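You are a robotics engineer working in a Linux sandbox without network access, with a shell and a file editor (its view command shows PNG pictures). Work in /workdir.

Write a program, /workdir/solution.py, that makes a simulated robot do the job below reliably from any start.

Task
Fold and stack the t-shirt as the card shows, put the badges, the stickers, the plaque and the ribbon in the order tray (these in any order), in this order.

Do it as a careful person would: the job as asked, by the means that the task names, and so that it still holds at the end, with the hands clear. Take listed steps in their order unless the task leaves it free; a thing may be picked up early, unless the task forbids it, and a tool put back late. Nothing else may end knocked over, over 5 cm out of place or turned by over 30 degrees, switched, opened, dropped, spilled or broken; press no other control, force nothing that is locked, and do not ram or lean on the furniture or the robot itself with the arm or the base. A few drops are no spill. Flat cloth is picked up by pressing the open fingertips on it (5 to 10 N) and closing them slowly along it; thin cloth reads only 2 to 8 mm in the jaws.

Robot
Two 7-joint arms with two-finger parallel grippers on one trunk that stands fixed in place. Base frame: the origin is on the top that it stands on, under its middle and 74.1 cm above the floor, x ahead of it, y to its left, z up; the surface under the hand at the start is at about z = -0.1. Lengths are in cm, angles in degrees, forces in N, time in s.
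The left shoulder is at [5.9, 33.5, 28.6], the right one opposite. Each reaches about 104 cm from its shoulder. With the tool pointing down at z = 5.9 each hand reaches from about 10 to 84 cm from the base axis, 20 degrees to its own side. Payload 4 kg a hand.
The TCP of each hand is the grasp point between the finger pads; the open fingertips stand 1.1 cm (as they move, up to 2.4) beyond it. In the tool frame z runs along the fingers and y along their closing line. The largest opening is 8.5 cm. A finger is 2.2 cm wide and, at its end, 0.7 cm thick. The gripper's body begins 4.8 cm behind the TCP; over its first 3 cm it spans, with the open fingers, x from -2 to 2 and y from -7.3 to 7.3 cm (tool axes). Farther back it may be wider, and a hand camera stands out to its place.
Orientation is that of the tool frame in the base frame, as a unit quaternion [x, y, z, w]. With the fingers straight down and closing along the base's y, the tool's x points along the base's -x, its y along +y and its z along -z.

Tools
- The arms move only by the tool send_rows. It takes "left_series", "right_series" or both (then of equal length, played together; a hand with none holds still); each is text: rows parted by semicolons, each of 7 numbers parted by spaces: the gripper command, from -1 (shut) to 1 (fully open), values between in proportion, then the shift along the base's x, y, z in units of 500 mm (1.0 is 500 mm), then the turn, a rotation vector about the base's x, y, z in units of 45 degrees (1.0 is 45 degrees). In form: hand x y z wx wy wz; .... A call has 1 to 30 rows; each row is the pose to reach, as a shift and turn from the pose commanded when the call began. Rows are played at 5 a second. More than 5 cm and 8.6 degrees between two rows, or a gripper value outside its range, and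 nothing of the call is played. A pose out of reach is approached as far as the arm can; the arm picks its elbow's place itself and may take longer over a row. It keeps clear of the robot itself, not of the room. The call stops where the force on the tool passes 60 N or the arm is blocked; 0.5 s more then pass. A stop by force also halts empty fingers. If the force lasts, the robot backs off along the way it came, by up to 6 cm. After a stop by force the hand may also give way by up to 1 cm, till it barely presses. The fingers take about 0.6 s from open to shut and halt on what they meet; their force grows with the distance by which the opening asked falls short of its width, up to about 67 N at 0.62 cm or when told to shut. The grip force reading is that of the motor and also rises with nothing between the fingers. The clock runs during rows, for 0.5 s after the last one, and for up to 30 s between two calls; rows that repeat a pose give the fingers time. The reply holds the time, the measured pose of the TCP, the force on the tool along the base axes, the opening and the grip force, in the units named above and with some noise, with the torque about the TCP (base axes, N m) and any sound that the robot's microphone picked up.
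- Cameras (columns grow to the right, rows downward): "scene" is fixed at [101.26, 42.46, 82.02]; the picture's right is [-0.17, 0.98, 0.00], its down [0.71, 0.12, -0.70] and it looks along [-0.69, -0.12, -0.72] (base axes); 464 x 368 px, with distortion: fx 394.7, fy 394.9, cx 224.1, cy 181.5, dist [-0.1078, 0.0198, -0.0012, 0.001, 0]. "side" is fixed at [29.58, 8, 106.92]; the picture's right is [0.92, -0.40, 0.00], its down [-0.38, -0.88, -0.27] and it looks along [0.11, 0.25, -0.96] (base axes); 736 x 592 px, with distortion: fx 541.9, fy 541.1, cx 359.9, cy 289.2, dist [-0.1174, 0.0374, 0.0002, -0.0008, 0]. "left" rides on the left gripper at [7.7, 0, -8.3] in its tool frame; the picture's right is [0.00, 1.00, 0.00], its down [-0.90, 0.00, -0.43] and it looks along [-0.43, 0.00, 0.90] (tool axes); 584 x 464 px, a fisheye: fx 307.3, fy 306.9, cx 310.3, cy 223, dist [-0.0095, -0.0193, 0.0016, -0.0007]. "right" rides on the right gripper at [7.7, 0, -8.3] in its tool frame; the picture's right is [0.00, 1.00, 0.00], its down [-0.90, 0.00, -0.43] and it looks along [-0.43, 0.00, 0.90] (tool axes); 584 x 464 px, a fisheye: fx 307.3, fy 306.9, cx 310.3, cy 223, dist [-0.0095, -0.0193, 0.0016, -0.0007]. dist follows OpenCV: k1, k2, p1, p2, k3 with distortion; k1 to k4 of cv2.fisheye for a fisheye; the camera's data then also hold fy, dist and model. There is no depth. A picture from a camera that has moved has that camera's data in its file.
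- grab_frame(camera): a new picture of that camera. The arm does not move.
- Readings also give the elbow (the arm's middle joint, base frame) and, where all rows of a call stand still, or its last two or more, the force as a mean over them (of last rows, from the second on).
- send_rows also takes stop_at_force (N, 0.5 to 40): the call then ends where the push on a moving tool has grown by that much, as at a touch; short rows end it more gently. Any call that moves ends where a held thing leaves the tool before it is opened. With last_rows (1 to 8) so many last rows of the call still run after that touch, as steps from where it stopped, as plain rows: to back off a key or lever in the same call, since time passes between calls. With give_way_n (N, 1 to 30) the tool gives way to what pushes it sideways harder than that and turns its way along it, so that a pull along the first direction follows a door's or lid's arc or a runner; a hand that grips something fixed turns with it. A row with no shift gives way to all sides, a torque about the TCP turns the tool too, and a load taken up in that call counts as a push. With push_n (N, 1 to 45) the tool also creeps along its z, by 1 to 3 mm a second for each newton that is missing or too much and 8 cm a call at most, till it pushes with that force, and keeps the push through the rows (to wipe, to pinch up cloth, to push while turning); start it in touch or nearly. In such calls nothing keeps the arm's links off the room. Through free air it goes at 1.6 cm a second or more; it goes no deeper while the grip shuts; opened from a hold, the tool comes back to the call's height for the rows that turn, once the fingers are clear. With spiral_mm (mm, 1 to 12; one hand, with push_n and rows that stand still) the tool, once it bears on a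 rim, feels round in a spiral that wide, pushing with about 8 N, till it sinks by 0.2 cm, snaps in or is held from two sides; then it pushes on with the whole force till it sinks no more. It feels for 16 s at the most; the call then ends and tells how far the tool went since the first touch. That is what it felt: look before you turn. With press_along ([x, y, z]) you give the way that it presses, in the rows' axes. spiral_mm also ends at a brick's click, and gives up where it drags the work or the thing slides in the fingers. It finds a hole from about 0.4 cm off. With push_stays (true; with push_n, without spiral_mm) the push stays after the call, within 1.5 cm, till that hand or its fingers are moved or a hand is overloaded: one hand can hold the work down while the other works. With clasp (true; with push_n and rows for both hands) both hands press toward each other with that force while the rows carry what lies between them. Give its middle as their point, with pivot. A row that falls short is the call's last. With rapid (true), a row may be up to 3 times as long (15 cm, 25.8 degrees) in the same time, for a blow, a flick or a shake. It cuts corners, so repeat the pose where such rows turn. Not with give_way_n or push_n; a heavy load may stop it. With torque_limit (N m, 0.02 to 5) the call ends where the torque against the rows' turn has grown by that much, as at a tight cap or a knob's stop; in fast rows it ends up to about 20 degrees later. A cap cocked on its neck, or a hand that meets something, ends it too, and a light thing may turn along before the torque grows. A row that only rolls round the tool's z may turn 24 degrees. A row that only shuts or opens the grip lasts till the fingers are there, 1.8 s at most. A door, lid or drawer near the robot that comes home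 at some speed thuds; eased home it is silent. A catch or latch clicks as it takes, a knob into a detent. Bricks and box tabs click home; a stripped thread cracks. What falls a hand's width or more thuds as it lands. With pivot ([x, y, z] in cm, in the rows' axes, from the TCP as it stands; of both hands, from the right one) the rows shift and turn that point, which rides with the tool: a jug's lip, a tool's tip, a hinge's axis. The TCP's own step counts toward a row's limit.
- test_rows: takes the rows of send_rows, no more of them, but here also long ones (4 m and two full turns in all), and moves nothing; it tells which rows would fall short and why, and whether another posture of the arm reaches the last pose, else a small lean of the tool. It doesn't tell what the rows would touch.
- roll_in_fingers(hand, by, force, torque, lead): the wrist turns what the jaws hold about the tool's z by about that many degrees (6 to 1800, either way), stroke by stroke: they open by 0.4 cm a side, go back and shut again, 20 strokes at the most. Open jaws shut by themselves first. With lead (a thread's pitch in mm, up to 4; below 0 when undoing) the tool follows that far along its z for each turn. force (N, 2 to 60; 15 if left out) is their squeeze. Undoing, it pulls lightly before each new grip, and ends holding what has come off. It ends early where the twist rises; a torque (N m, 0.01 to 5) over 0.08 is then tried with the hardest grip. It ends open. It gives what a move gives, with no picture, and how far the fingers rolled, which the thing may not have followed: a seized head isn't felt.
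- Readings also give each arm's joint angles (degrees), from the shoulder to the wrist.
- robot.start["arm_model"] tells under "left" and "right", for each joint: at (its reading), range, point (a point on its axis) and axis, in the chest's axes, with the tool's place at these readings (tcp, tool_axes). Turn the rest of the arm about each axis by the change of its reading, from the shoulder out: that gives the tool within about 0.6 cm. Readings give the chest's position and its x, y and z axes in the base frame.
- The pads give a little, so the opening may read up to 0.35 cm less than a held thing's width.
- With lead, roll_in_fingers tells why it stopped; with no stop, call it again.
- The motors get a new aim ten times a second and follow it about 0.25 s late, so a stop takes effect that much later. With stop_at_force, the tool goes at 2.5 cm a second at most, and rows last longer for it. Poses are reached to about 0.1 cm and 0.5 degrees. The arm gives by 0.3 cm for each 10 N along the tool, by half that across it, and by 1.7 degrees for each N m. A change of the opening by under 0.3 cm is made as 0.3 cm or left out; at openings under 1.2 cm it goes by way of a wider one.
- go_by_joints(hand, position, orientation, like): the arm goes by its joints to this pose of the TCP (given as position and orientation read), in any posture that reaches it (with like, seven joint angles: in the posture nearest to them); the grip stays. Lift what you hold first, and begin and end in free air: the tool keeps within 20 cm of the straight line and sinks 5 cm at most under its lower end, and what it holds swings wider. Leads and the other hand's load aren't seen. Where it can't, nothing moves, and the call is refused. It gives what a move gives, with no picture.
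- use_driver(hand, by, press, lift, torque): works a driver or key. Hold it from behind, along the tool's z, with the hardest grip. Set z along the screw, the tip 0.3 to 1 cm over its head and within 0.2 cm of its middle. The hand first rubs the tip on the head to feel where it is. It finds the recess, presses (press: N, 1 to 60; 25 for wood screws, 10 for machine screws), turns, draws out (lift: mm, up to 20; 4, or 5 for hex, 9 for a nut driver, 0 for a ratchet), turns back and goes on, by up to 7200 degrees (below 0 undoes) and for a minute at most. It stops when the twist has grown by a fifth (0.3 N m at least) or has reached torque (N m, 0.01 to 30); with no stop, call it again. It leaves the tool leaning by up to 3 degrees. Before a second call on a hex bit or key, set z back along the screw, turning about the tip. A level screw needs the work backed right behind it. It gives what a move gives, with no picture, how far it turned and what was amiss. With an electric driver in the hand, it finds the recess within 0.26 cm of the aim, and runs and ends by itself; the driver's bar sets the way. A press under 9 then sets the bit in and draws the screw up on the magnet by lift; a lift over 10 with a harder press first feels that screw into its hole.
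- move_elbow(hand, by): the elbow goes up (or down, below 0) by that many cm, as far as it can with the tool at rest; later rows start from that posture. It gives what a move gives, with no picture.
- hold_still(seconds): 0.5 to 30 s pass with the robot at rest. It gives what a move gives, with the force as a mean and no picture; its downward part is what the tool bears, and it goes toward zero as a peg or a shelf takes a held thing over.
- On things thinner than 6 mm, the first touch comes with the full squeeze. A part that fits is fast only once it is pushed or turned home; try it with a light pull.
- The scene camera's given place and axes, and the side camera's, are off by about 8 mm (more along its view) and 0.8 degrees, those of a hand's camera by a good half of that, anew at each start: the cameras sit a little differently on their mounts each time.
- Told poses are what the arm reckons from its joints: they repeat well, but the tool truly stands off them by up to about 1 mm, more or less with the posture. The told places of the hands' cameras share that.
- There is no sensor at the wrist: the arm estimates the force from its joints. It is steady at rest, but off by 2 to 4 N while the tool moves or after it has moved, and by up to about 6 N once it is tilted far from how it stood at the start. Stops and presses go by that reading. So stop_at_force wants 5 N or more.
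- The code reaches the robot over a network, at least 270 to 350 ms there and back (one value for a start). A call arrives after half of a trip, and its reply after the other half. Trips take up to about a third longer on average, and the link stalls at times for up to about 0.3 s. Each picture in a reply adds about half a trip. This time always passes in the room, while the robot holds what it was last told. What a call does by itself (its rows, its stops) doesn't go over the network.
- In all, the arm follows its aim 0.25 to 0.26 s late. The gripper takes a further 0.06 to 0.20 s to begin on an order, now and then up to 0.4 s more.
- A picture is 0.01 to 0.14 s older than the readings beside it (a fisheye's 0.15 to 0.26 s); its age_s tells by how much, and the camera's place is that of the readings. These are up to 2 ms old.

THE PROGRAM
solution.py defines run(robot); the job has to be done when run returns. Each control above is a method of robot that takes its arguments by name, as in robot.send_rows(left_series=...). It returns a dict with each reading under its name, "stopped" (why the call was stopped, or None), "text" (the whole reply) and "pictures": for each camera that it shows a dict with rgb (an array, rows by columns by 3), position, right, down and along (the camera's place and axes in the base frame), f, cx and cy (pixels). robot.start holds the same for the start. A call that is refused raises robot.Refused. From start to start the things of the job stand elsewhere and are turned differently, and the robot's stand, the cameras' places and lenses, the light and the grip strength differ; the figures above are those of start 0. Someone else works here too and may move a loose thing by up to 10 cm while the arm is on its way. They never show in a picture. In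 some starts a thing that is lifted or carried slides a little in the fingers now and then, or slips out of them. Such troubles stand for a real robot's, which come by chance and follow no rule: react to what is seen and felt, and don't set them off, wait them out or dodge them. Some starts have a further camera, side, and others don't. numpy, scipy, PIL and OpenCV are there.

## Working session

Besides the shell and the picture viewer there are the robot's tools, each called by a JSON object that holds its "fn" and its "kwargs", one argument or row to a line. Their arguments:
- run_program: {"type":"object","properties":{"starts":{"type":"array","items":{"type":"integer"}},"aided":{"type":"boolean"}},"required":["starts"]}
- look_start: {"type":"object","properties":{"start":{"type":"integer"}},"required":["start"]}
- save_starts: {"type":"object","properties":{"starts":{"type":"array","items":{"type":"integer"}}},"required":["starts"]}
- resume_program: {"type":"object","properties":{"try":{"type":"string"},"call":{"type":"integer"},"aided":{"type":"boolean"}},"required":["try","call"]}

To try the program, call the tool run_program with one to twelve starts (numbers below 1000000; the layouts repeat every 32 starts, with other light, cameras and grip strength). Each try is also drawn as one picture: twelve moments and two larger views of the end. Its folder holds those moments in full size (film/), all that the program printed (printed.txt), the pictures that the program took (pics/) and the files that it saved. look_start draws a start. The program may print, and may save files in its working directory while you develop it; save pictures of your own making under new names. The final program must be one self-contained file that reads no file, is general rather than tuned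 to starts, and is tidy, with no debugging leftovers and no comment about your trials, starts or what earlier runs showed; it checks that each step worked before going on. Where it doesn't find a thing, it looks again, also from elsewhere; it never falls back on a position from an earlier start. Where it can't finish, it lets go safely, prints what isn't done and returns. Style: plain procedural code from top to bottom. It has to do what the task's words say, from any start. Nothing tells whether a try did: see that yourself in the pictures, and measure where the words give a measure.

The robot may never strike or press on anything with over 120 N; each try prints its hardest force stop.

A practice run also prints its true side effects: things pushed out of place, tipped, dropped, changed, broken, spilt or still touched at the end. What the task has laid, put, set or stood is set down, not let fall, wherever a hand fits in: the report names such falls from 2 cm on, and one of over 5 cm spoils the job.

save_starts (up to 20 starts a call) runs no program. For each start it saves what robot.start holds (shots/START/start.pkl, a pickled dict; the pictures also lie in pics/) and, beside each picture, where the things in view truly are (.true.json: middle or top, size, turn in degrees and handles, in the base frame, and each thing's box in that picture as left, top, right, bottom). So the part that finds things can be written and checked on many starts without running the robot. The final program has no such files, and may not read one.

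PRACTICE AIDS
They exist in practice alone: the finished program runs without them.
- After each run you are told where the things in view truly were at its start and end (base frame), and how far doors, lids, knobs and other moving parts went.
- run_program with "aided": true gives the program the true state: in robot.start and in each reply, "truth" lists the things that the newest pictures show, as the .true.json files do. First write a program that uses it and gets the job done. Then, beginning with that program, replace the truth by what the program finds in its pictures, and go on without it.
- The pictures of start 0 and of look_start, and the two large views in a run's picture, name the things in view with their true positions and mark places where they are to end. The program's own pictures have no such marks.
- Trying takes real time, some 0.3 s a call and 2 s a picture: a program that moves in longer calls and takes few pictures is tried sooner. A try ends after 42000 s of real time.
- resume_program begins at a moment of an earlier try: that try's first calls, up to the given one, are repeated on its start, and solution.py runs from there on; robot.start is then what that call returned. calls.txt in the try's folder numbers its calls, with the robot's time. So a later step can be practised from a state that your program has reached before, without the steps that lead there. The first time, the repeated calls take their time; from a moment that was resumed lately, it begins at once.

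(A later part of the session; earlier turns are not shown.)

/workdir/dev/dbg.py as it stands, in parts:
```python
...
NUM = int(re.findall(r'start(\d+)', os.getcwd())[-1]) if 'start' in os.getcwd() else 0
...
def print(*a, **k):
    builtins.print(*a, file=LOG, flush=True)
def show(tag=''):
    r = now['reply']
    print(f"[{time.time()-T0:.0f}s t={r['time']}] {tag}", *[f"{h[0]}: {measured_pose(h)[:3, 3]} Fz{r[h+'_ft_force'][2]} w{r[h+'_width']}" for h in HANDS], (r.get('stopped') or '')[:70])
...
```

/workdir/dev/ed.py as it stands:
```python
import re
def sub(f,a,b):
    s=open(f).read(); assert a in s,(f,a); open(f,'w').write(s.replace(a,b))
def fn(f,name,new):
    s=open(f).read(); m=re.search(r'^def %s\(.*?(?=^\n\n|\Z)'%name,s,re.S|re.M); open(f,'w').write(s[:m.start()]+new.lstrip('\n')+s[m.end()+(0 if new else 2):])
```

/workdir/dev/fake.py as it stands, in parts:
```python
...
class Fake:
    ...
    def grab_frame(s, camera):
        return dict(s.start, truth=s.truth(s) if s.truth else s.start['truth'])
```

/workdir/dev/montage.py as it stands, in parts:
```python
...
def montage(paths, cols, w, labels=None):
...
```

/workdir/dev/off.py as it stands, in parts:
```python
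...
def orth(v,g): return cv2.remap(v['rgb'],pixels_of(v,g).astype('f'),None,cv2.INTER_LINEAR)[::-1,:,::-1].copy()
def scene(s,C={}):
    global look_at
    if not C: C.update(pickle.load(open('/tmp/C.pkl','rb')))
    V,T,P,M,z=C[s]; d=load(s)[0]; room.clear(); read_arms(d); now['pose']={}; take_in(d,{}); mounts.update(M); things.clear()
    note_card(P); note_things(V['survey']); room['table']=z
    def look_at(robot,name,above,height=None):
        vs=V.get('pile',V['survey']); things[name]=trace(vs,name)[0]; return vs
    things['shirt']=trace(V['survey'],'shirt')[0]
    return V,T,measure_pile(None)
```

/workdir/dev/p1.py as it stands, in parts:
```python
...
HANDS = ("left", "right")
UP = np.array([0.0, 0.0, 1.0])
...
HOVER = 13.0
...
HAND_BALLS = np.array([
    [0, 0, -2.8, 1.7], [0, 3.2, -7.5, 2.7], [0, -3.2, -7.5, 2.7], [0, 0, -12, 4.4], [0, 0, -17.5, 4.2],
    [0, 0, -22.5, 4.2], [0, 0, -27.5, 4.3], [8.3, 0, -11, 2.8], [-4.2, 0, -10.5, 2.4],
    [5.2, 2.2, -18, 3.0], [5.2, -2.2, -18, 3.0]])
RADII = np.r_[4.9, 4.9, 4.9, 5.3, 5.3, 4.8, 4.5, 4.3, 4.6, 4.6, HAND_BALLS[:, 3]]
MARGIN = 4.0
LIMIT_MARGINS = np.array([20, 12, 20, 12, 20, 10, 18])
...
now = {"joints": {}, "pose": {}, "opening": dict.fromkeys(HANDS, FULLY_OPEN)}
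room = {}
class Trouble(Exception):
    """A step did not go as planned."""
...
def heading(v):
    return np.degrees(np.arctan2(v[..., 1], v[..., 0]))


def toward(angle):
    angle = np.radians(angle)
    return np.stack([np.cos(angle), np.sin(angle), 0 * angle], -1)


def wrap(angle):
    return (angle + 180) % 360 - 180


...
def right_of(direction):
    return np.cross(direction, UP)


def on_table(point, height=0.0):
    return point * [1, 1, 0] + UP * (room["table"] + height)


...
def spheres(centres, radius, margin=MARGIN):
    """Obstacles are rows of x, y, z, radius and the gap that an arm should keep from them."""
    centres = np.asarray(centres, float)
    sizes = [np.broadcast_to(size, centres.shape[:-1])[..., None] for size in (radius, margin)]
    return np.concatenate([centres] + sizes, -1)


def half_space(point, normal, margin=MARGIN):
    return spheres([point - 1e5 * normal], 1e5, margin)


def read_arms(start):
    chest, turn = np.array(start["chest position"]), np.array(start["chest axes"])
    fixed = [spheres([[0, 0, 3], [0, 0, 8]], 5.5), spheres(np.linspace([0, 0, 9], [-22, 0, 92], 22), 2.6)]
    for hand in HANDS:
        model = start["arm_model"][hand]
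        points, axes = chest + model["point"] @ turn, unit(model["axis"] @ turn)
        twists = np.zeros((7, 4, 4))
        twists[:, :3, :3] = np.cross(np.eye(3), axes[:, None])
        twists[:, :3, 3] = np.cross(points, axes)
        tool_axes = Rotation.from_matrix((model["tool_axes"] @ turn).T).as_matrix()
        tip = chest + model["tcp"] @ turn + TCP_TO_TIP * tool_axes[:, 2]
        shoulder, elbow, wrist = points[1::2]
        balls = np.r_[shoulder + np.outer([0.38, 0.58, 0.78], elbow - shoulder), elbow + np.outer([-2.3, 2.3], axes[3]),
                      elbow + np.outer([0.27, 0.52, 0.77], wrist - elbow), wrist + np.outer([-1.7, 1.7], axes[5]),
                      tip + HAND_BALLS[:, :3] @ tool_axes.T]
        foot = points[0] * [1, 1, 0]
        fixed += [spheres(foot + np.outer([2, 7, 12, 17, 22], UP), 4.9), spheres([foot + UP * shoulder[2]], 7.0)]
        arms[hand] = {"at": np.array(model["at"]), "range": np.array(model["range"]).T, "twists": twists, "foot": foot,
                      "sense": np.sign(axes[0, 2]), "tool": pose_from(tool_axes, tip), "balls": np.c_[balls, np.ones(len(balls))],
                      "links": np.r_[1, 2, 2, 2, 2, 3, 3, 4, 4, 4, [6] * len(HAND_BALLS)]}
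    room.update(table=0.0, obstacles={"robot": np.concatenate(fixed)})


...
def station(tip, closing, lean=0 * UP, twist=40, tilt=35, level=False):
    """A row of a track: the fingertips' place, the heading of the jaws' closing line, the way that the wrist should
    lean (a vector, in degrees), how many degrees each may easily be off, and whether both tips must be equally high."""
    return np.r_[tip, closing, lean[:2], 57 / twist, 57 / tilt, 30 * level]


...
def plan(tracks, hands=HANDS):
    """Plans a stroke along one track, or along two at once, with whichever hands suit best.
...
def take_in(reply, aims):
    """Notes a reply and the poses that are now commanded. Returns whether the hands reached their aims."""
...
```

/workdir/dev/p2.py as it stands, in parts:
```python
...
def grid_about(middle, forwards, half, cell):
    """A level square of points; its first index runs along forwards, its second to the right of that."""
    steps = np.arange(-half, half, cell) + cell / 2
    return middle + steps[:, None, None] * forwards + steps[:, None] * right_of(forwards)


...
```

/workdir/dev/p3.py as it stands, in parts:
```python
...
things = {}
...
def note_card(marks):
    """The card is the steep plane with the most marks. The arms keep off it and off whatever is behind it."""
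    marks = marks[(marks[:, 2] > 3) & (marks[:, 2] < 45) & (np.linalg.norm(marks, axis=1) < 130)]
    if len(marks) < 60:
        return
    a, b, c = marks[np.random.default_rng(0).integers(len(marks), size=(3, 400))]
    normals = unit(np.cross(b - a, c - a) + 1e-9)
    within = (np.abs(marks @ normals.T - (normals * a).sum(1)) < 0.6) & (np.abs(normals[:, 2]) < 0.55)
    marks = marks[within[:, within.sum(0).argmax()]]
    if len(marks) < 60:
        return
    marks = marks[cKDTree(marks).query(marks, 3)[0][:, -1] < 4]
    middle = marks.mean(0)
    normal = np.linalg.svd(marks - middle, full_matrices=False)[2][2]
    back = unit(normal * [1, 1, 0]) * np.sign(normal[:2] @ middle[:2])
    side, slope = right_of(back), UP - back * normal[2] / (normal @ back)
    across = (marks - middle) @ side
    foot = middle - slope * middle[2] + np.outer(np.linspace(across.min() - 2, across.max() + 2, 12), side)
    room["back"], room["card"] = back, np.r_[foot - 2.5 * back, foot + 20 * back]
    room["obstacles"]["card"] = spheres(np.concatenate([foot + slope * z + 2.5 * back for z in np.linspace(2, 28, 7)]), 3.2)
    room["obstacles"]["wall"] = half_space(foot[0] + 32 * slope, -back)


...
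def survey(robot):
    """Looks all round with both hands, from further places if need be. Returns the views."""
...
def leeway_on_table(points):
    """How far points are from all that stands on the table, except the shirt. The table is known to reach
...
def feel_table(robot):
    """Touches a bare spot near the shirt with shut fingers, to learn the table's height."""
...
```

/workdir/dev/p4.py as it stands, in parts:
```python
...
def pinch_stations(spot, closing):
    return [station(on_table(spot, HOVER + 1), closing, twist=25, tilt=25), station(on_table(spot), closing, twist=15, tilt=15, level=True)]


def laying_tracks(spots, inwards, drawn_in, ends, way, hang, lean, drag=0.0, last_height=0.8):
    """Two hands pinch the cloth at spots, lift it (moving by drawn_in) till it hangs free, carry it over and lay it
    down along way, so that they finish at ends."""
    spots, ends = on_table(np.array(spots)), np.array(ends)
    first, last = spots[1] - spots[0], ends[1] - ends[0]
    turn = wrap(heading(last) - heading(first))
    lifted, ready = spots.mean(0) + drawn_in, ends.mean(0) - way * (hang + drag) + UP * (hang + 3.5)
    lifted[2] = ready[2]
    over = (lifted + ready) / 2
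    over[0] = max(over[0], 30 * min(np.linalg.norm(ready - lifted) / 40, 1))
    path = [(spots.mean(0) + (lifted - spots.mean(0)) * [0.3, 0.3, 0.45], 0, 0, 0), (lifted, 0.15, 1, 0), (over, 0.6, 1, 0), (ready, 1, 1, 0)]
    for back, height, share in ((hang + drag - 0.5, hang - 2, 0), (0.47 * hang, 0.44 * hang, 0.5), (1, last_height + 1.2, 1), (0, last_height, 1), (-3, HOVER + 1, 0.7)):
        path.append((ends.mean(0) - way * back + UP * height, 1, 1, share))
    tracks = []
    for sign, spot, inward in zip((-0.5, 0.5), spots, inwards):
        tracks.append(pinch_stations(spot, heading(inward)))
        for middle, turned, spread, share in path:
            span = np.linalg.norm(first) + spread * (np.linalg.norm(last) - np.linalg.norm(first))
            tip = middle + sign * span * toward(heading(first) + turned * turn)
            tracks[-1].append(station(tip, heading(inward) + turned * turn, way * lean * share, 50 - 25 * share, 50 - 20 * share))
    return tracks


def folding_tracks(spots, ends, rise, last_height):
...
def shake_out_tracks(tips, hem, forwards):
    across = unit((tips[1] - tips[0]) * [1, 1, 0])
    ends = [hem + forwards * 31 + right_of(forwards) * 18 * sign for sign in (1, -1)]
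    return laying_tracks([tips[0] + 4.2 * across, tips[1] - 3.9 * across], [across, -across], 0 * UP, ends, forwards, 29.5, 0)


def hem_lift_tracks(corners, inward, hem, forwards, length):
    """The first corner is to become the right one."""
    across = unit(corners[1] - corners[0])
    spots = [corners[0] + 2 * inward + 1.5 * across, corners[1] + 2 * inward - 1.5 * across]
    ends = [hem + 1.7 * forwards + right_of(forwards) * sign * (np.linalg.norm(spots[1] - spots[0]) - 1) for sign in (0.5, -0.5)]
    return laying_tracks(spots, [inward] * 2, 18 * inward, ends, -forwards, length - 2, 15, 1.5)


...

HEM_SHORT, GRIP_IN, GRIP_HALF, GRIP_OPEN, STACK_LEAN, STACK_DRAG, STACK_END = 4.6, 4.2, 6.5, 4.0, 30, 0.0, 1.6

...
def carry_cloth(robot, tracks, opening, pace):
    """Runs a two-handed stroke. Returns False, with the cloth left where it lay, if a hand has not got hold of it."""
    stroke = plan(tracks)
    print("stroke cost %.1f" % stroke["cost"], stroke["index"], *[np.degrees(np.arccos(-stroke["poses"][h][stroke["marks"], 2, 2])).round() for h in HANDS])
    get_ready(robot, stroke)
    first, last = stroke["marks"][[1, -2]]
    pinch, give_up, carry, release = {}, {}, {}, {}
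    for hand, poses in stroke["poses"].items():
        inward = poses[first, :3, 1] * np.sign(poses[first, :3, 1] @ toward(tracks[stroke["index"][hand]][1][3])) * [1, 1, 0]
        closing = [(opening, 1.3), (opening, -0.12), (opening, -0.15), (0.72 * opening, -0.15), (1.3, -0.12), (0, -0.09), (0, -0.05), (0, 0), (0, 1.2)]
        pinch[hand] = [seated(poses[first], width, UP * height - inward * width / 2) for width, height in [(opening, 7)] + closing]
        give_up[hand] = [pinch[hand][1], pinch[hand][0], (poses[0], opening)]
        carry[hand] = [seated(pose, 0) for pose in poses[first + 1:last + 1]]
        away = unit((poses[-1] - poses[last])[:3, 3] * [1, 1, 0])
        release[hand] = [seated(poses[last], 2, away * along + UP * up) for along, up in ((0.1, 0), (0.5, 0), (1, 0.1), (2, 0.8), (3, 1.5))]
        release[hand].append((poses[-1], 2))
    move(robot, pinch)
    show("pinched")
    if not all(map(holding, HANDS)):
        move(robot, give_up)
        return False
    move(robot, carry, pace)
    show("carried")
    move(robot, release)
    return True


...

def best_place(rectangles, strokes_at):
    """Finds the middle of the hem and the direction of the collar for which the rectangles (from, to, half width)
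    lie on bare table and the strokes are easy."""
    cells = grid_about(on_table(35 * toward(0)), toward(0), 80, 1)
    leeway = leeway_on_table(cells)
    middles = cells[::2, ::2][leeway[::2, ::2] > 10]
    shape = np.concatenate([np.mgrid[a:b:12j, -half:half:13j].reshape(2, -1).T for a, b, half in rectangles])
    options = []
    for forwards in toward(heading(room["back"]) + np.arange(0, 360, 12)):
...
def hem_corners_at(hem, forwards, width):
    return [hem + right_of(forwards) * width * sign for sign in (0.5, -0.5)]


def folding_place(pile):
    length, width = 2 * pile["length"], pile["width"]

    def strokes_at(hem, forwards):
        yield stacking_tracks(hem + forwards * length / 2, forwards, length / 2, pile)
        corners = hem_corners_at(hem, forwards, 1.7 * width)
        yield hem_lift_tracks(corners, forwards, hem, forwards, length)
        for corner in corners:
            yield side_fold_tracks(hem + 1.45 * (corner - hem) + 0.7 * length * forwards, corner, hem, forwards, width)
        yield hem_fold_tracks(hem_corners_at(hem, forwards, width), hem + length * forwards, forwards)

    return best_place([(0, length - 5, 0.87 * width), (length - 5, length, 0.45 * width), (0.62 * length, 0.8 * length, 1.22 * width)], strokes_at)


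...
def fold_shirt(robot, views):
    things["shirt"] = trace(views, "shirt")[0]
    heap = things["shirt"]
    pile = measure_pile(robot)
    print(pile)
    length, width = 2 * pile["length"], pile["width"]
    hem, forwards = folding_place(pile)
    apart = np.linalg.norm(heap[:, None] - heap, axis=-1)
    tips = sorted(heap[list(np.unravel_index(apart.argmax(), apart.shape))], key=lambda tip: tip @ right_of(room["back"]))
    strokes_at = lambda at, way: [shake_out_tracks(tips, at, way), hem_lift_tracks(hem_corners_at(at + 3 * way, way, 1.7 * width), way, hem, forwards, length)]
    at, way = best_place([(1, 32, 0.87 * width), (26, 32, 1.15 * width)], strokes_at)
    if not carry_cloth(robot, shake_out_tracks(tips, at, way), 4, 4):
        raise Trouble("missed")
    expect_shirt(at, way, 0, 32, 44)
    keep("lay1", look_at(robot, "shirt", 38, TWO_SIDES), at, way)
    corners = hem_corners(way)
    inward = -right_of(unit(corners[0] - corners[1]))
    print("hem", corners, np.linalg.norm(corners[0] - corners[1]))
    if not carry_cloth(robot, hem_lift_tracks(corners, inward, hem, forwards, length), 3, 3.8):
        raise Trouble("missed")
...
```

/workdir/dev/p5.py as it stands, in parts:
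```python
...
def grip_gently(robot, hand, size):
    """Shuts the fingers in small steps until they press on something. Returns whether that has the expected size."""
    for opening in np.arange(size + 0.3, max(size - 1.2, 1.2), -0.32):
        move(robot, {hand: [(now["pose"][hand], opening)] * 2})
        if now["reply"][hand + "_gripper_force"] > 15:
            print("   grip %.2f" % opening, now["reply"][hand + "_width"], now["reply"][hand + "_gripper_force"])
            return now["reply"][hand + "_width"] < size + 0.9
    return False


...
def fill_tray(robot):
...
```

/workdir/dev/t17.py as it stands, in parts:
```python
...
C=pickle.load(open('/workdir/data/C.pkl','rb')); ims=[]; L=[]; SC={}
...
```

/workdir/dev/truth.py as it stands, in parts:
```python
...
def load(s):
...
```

View /workdir/dev/a.png

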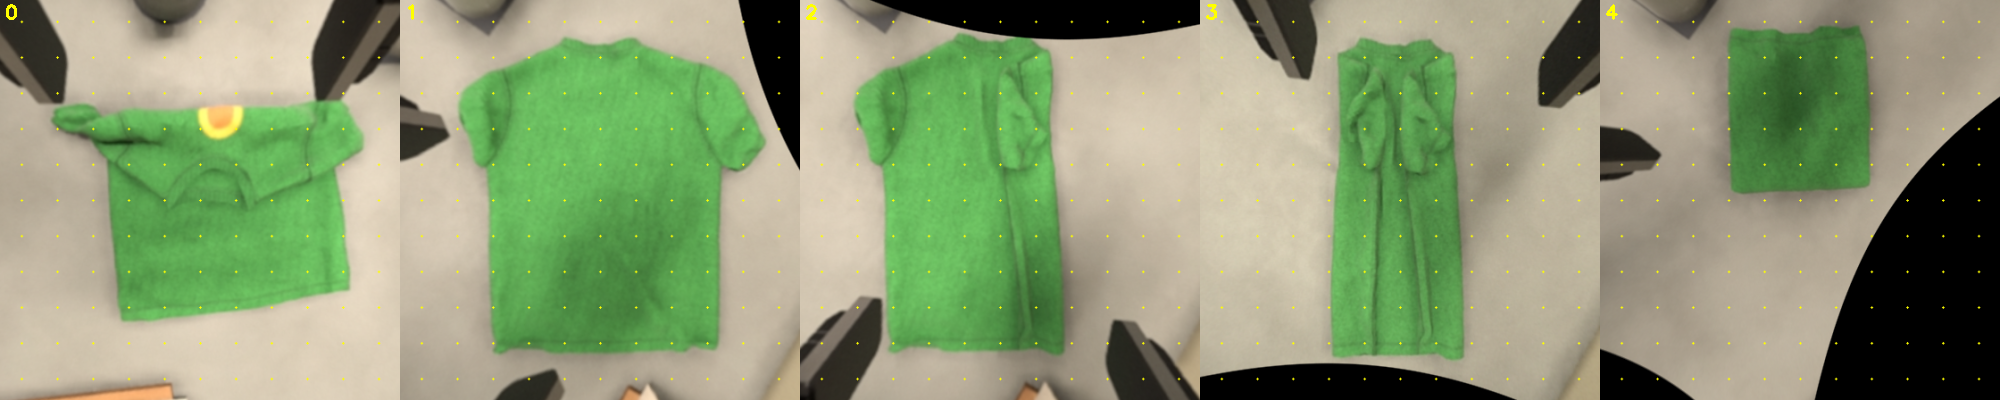

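```bash
cd /workdir/dev; cat > x.py <<'E'
from ed import *
sub('p1.py','''    [0, 0, -2.8, 1.7], [0, 3.2, -7.5, 2.7], [0, -3.2, -7.5, 2.7], [0, 0, -12, 4.4], [0, 0, -17.5, 4.2],
    [0, 0, -22.5, 4.2], [0, 0, -27.5, 4.3], [8.3, 0, -11, 2.8], [-4.2, 0, -10.5, 2.4],''','''    [0, 0, -2.8, 1.7], [0, 3.7, -7.5, 2.7], [0, -3.7, -7.5, 2.7], [0, 0, -12, 4.4], [0, 0, -17.5, 4.2],
    [0, 0, -22.5, 4.2], [0, 0, -27.5, 4.3], [7.9, 0, -11, 2.6], [-3.6, 0, -10.5, 2.2],''')
sub('p1.py','MARGIN = 4.0','MARGIN = 3.0')
sub('p1.py','fixed = [spheres([[0, 0, 3], [0, 0, 8]], 5.5), spheres(np.linspace([0, 0, 9], [-22, 0, 92], 22), 2.6)]',
 'fixed = [spheres([[0, 0, 1], [0, 0, 6], [-7, 0, 6]], [5.0, 3.2, 5.0], 2.0), spheres(np.linspace([-1, 0, 9], [-22, 0, 92], 22), 2.3)]')
sub('p3.py','half_space(foot[0] + 32 * slope, -back)','half_space(foot[0] + 32 * slope, -back, 4.0)')
fn('p4.py','laying_tracks','''
def laying_tracks(spots, inwards, drawn_in, ends, way, hang, lean, drag=0.0, last_height=0.8):
    """The hands pinch the cloth at spots, lift it (moving by drawn_in) till it hangs free, carry it over and lay it
    down along way, so that they finish at ends."""
    spots, ends = on_table(np.array(spots)), np.array(ends)
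    turn = wrap(heading(ends[1] - ends[0]) - heading(spots[1] - spots[0]) if len(spots) == 2 else heading(way) - heading(inwards[0]))
    lifted, ready = spots.mean(0) + drawn_in, ends.mean(0) - way * (hang + drag) + UP * (hang + 4.5)
    lifted[2] = ready[2]
    over = (lifted + ready) / 2 + 1.5 * UP
    over[0] = max(over[0], 30 * min(np.linalg.norm(ready - lifted) / 40, 1))
    path = [(spots.mean(0) + (lifted - spots.mean(0)) * [0.3, 0.3, 0.45], 0, 0, 0), (lifted, 0.15, 1, 0), (over, 0.6, 1, 0), (ready, 1, 1, 0)]
    for back, height, share in ((hang + drag - 0.5, hang - 2, 0), (0.47 * hang, 0.44 * hang, 0.5), (1, last_height + 1.2, 1), (0, last_height, 1), (-3, HOVER + 1, 0.7)):
        path.append((ends.mean(0) - way * back + UP * height, 1, 1, share))
    tracks = []
    for spot, end, inward in zip(spots, ends, inwards):
        tracks.append(pinch_stations(spot, heading(inward)))
        first, last = spot - spots.mean(0), end - ends.mean(0)
        for middle, turned, spread, share in path:
            span = np.linalg.norm(first) + spread * (np.linalg.norm(last) - np.linalg.norm(first))
            tip = middle + span * toward(heading(first) + turned * turn)
            tracks[-1].append(station(tip, heading(inward) + turned * turn, way * lean * share, 50 - 25 * share, 50 - 20 * share))
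    return tracks
''')
fn('p4.py','best_place','''
def best_place(edge, pinched, strokes_at):
    """Finds the middle of the hem and the direction of the collar for which the shirt lies on bare table and the strokes
    are easy. Its right edge and the spots that will be pinched there are given along and across from the hem's middle."""
    cells = grid_about(on_table(35 * toward(0)), toward(0), 80, 1)
    leeway = leeway_on_table(cells)
    middles = cells[(leeway > 12) & (cells[..., 0] > 10)]
    levels = np.linspace(0, edge[-1][0], 13)
    cloth = np.array([(level, share * np.interp(level, *zip(*edge))) for level in levels for share in np.linspace(-1, 1, 9)])
    options = []
    for forwards in toward(heading(room["back"]) + np.arange(0, 360, 10)):
        hems = middles - levels[6] * forwards

        def lack(points, wanted):
            covered = hems[:, None] + points @ [forwards, right_of(forwards)] - cells[0, 0]
            return np.maximum(wanted - ndimage.map_coordinates(leeway, [covered[..., 0], -covered[..., 1]], order=1, cval=-9), 0)

        crowded = 0.6 * lack(cloth, 4).max(1) ** 2
        guess = crowded + 0.12 * (lack(np.r_[pinched, np.multiply(pinched, [1, -1])], 10) ** 2).sum(1)
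        guess += np.linalg.norm(middles - 38 * toward(0), axis=1) / 10
        for _ in range(3):
            k = np.argmin(guess)
            options.append((guess[k], crowded[k], hems[k], forwards))
            guess[np.linalg.norm(hems - hems[k], axis=1) < 3] = np.inf
    best = (80, None, None); n = 0
    for guess, cost, hem, forwards in sorted(options, key=lambda option: option[0]):
        parts = [guess, cost]
        for tracks in strokes_at(hem, forwards):
            if cost < best[0]:
                parts.append(plan(tracks)["cost"]); n += 1
                cost += parts[-1]
        if cost < best[0]:
            best, bp = (cost, hem, forwards), parts
    if best[1] is None:
        raise Trouble("there is no room to lay out the shirt")
    print("place %.1f" % best[0], best[1], ((heading(best[2]) - heading(room["back"])) % 360).round(), np.array(bp), n)
    return best[1:]
''')
sub('p4.py','''    return best_place([(0, length - 5, 0.87 * width), (length - 5, length, 0.45 * width), (0.62 * length, 0.8 * length, 1.22 * width)], strokes_at)
''','''    edge = np.array([(0, 0.87), (0.58, 0.87), (0.66, 1.18), (0.85, 1.05), (1, 0.3)]) * [length, width]
    return best_place(edge, [(1, 0.82 * width), (0.7 * length, 1.1 * width)], strokes_at)


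def shaking_place(tips, hem, forwards, pile):
    length, width = 2 * pile["length"], pile["width"]

    def strokes_at(at, way):
        yield hem_lift_tracks(hem_corners_at(at + 2 * way, way, 1.7 * width), way, hem, forwards, length)
        yield shake_out_tracks(tips, at, way)

    return best_place(np.array([(0, 0.87), (0.55, 0.87), (0.68, 1.05)]) * [length, width], [(1, 0.82 * width)], strokes_at)


def sleeve_tips(heap):
    apart = np.linalg.norm(heap[:, None] - heap, axis=-1)
    return sorted(heap[list(np.unravel_index(apart.argmax(), apart.shape))], key=lambda tip: tip @ right_of(room["back"]))
''')
s=open('p4.py').read(); a=s.index('    apart = np.linalg.norm(heap[:, None] - heap, axis=-1)\n    tips'); b=s.index('    if not carry_cloth(robot, shake_out')
open('p4.py','w').write(s[:a]+'    tips = sleeve_tips(heap)\n    at, way = shaking_place(tips, hem, forwards, pile)\n'+s[b:])
s=open('off.py').read(); open('off.py','w').write(s[:s.index('def scene')]+'''def scene(s,C={}):
    if not C: C.update(pickle.load(open('/workdir/data/SC.pkl','rb')))
    th,rm,pile=C[s]; d=load(s)[0]; room.clear(); read_arms(d); now['pose']={}; take_in(d,{}); things.clear(); things.update(th)
    ob=dict(rm['obstacles'],robot=room['obstacles']['robot']); room.update(rm,obstacles=ob)
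    return pile
''')
E
python3 x.py; python3 t17.py; cat > t10.py <<'E'
exec(open('off.py').read())
for s in map(int,sys.argv[1:]):
    pile=scene(s); t0=time.time(); print(s)
    g=grid_about(np.array([30,0,0]),toward(0),75,.3); im=np.uint8(np.clip(leeway_on_table(g)*20+60,0,160)*(leeway_on_table(g)>0))[::-1]; im=cv2.cvtColor(im,8)
    pt=lambda p:(int((75-p[1])/.3),int((105-p[0])/.3))
    def draw(h,f,R,c): cv2.polylines(im,[np.array([pt(h+f*x+right_of(f)*y) for x,y in R+[(x,-y) for x,y in R[::-1]]])],1,c,2)
    try:
        hem,forwards=folding_place(pile); draw(hem,forwards,[(0,16),(26,16),(27,21),(31,22),(38,19),(43.5,5)],(0,255,0))
        tips=sleeve_tips(things['shirt']); cv2.arrowedLine(im,pt(tips[0]),pt(tips[1]),(0,0,255),2)
        at,way=shaking_place(tips,hem,forwards,pile); draw(at,way,[(1,16),(24,16),(26,21),(31,21)],(0,255,255))
    except Trouble as e: print(e)
    print('   %.0fs'%(time.time()-t0)); cv2.imwrite(f'/tmp/l{s}.png',im[90:420])
E
cat > t10.sh <<'E'
export OMP_NUM_THREADS=1 OPENBLAS_NUM_THREADS=1
python3 t10.py 0 1 4 9 10 13 > /tmp/o1 2>&1 & python3 t10.py 18 19 21 25 26 28 > /tmp/o2 2>&1; wait; cat /tmp/o1 /tmp/o2
python3 montage.py a.png 4 440 /tmp/l{0,1,4,9,10,13,18,19,21,25,26,28}.png
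E
bash t10.sh
```

```text
0
place 10.6 [41.8 20.4 -0.1] 90.0 [19.8  5.9  2.5  0.6  0.8  0.2  0.7] 87
place 4.7 [20.1 18.  -0.1] 170.0 [3.9 0.  0.4 4.3] 150
   44s
1
place 12.2 [ 5.5 -4.9  0. ] 280.0 [10.6  2.6  1.1  1.3  4.5  1.6  1.2] 63
place 1.5 [31.7  0.4  0. ] 190.0 [3.9 0.  1.2 0.2] 62
   23s
4
place 19.4 [ 14.1 -26.1  -0.2] 20.0 [11.7  4.9  2.3  1.8  3.5  1.4  5.6] 98
place 1.4 [29.9  2.5 -0.2] 190.0 [4.  0.1 1.  0.3] 36
   26s
9
place 19.6 [ 15.1 -25.5  -0.2] 30.0 [15.1  6.4  2.8  1.3  2.7  1.7  4.6] 91
place 1.9 [29.3  4.8 -0.2] 200.0 [4.  0.8 0.8 0.3] 29
   22s
10
place 6.0 [ 43.9 -25.8   0. ] 100.0 [9.1 1.3 3.  0.6 0.1 0.4 0.5] 109
place 0.7 [30.2 -0.8  0. ] 200.0 [2.1 0.  0.5 0.3] 113
   43s
13
place 14.3 [ 15.6 -25.1  -0.3] 30.0 [10.6  2.8  2.1  1.1  2.4  1.6  4.3] 153
place 1.4 [ 38.1 -16.7  -0.3] 100.0 [4.2 0.  0.8 0.6] 69
   40s
18
place 11.7 [ 7.1 -5.3 -0.4] 340.0 [2.3 0.1 7.6 1.3 1.8 0.2 0.5] 212
place 2.8 [23.6 14.1 -0.4] 320.0 [0.6 0.  1.3 1.5] 190
   74s
19
place 4.6 [ 45.8 -25.2  -0.8] 90.0 [5.2 0.  3.2 0.4 0.4 0.2 0.5] 126
place 0.7 [42.2 -4.1 -0.8] 180.0 [1.6 0.  0.5 0.2] 147
   51s
21
place 5.6 [ 45.8 -22.1  -0.1] 90.0 [8.4 1.  3.  0.3 0.7 0.1 0.5] 71
place 0.8 [34.7  0.2 -0.1] 180.0 [1.7 0.  0.4 0.3] 93
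   33s
25
place 63.8 [ 8.1 -0.3 -0.5] 330.0 [ 5.7  2.1 56.9  1.2  2.9  0.2  0.6] 141
place 1.2 [32.  13.7 -0.5] 250.0 [1.1 0.  1.  0.2] 149
   59s
26
place 9.5 [41.8 26.4 -0.7] 90.0 [17.6  5.5  0.8  1.6  1.3  0.1  0.3] 87
place 0.9 [17.4 23.7 -0.7] 150.0 [3.2 0.2 0.4 0.4] 79
   31s
28
place 28.6 [ 4.1 -1.8 -0.9] 280.0 [21.6 13.2  1.6  1.4 10.5  0.6  1.4] 131
place 4.0 [12.5 -2.2 -0.9] 270.0 [2.9 0.4 1.4 2.2] 37
   31s
```

View /workdir/dev/a.png

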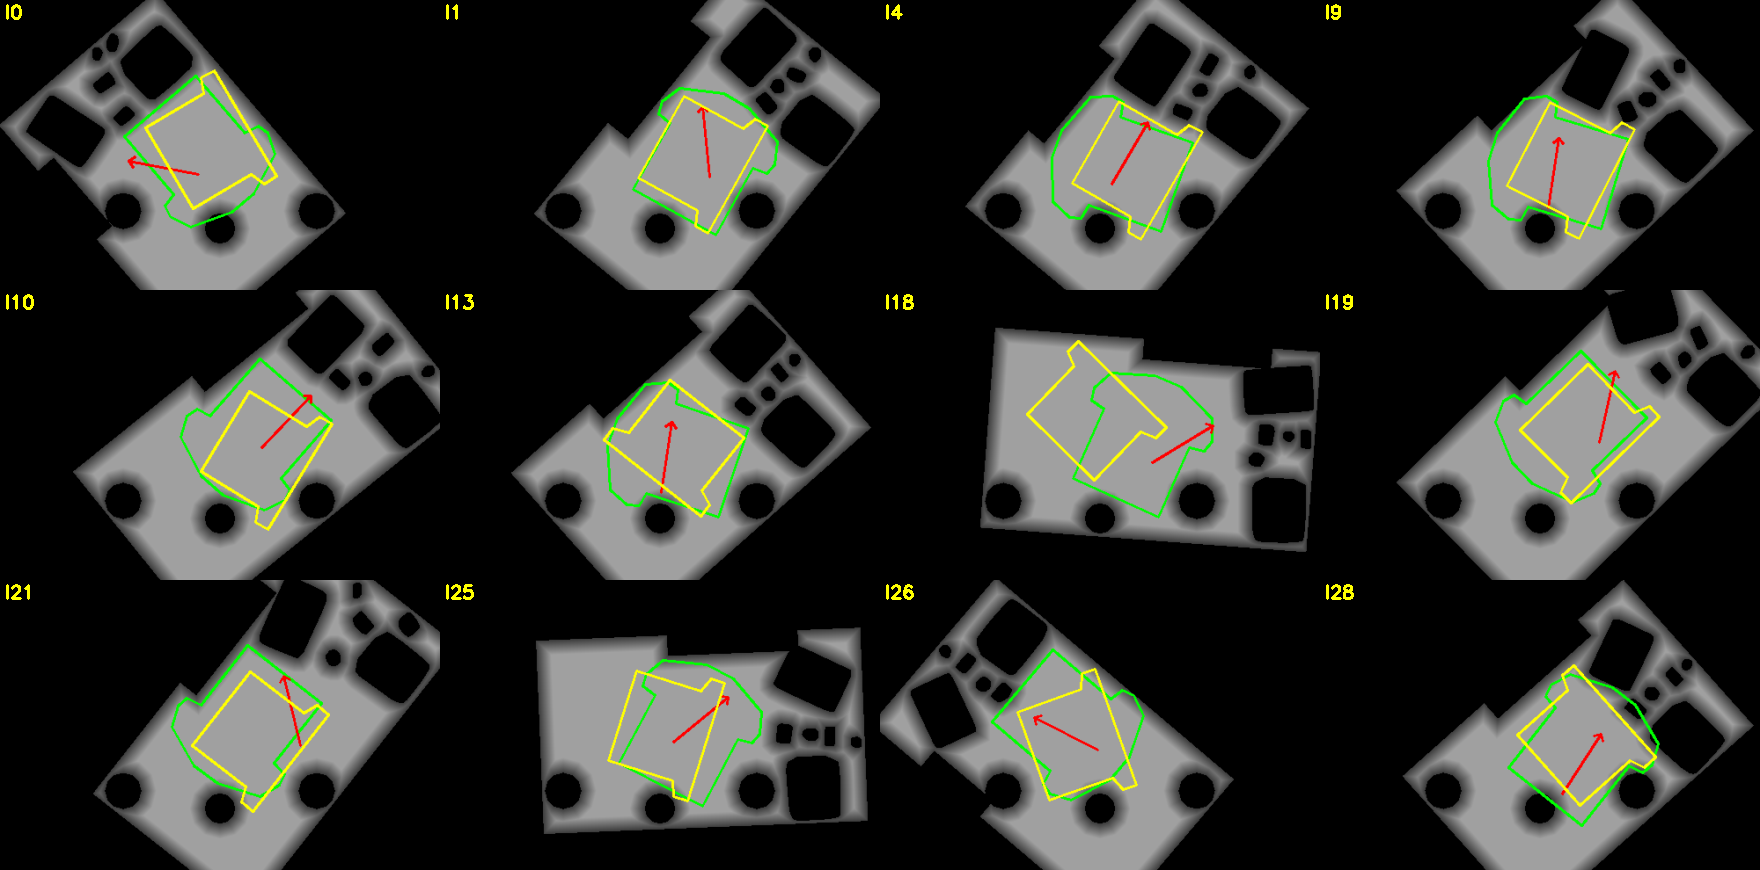

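```bash
cd /workdir/dev; cat > x.py <<'E'
from ed import *
sub('p4.py','''    levels = np.linspace(0, edge[-1][0], 13)
    cloth = np.array([(level, share * np.interp(level, *zip(*edge))) for level in levels for share in np.linspace(-1, 1, 9)])''',
'''    levels = np.linspace(0, edge[-1][0], 25)
    cloth = np.array([(level, share * np.interp(level, *edge.T)) for level in levels for share in np.linspace(-1, 1, 5 if level else 15)])''')
sub('p4.py','levels[6]','levels.mean()')
sub('p4.py','crowded = 0.6 * lack(cloth, 4).max(1) ** 2','crowded = 0.3 * lack(cloth, 4).max(1) ** 3')
sub('p4.py','key=lambda option: option[0]):\n        parts = [guess','key=lambda option: option[0])[:60]:\n        parts = [guess')
sub('p4.py','HEM_SHORT, GRIP_IN, GRIP_HALF, GRIP_OPEN, STACK_LEAN, STACK_DRAG, STACK_END = 4.6,','HEM_SHORT, GRIP_IN, GRIP_HALF, GRIP_OPEN, STACK_LEAN, STACK_DRAG, STACK_END = 6.0,')
sub('p5.py','max(size - 1.2, 1.2)','max(size - 2, 1.2)')
sub('p5.py','''        if now["reply"][hand + "_gripper_force"] > 15:
            print("   grip %.2f" % opening, now["reply"][hand + "_width"], now["reply"][hand + "_gripper_force"])
''','''        print("   grip %.2f" % opening, now["reply"][hand + "_width"], now["reply"][hand + "_gripper_force"])
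        if now["reply"][hand + "_gripper_force"] > 15:
''')
E
python3 x.py; cat > e10.py <<'E'
VAR = {0: ('collar', 4.2, 5, 30, 0, 1.6), 1: ('collar', 3.4, 3.5, 30, 0, 1.6), 4: ('collar', 4.2, 4, 30, 1.5, 1.6), 13: ('collar', 4.2, 4, 45, 0, 1.2), 28: ('collar', 4.2, 4, 15, 0, 1.6), 18: ('collar', 4.2, 4, 30, 0, 1.6),
       26: ('fold2', 2.2, 3.5, 30, 2, 1.6), 10: ('side2', 2.2, 3.5, 30, 1, 1.6),
       19: ('fold1', 2.5, 4, 30, 3, 1.6), 21: ('corner1', 3.2, 4.5, 30, 2, 1.6), 25: ('side1', 2.5, 4, 30, 2, 1.6), 11: ('collar1', 4.2, 4, 30, 2, 1.6)}
KIND, GRIP_IN, GRIP_OPEN, STACK_LEAN, STACK_DRAG, STACK_END = VAR[NUM % 32]
def stacking_tracks(fold, forwards, length, pile):
    w, d = pile['width'] / 2 - .2, GRIP_IN
    spots, inward, hang = {'collar': ([(length - d, 6.5), (length - d, -6.5)], (-1, 0), length - d), 'fold2': ([(d, 7), (d, -7)], (1, 0), length - d),
        'side2': ([(2, w - d), (length - 4, w - d)], (0, -1), 2 * w - d), 'fold1': ([(d, 0)], (1, 0), length - d), 'collar1': ([(length - d, 0)], (-1, 0), length - d),
        'corner1': ([(.75 * d, w - .66 * d)], (.75, -.66), 27 - d), 'side1': ([(length / 2, w - d)], (0, -1), 2 * w - d)}[KIND]
    A, B = np.array([forwards, right_of(forwards)]), np.array([pile['forwards'], -right_of(pile['forwards'])])
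    return laying_tracks(fold + spots @ A, [inward @ A] * len(spots), 0.7 * hang * (inward @ A), pile['fold'] + UP * pile['height'] + spots @ B, -(inward @ B), hang, STACK_LEAN, STACK_DRAG, STACK_END)
def run2(robot):
    print(VAR[NUM % 32])
    read_arms(robot.start); take_in(robot.start, {})
    views = survey(robot); show('surveyed')
    feel_table(robot)
    fold_shirt(robot, views)
    robot.grab_frame(camera='scene')
    if NUM % 32 == 11: fill_tray(robot)
E
cat mk.sh; bash mk.sh p1.py p2.py p3.py p4.py p5.py dbg.py e10.py; mkdir -p /tmp/start19; cd /tmp/start19; cat > /tmp/tt.py <<'E'
import sys; sys.path.insert(0,'/workdir/dev')
exec(open('/workdir/dev/off.py').read()); NUM=0
exec(open('/workdir/dev/e10.py').read())
for s in (26,10,19,21,25,28):
    KIND, GRIP_IN, GRIP_OPEN, STACK_LEAN, STACK_DRAG, STACK_END = VAR[s]
    pile=scene(s); print(s); folding_place(pile)
E
python3 /tmp/tt.py; python3 -m py_compile /workdir/solution.py; wc -l /workdir/solution.py
```

```text
#!/bin/bash
cd /workdir/dev; cat "$@" > ../solution.py; python3 -m py_compile ../solution.py
26
place 14.6 [44.6 20.6 -0.7] 80.0 [33.4 11.3  2.3  0.3  0.2  0.2  0.3] 72
10
place 51.2 [ 43.9 -25.8   0. ] 100.0 [ 8.8  1.  48.5  0.6  0.1  0.4  0.5] 107
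19
place 2.4 [ 44.8 -22.2  -0.8] 90.0 [7.3 0.6 0.5 0.4 0.2 0.3 0.4] 119
21
place 3.2 [ 45.8 -22.1  -0.1] 90.0 [8.4 1.  0.6 0.3 0.7 0.1 0.5] 54
25
place 5.4 [35.2 14.4 -0.5] 250.0 [3.8 0.  3.9 0.6 0.5 0.3 0.3] 171
28
place 50.1 [ 10.  -28.   -0.9] 20.0 [28.  17.9  5.5  4.7  7.8  3.3 10.8] 101
1185 /workdir/solution.py
```

```bash
cd /workdir/dev; cat > x.py <<'E'
from ed import *
sub('p4.py','all(map(holding, HANDS))','all(map(holding, pinch))')
sub('p4.py','.round() for h in HANDS])','.round() for h in stroke["poses"]])')
sub('e10.py',"26: ('fold2', 2.2, 3.5, 30, 2, 1.6), 10: ('side2', 2.2, 3.5, 30, 1, 1.6)","26: ('collar', 5, 6, 30, 0, 1.6), 10: ('fold2', 2.2, 3.5, 30, 2, 1.6)")
E
python3 x.py; sed -i 's/(26,10,19,21,25,28)/(10,)/' /tmp/tt.py; python3 /tmp/tt.py; bash mk.sh p1.py p2.py p3.py p4.py p5.py dbg.py e10.py
```

```text
10
place 11.7 [ 42.2 -25.5   0. ] 90.0 [7.5 1.7 6.6 1.5 0.1 1.4 0.4] 136
```

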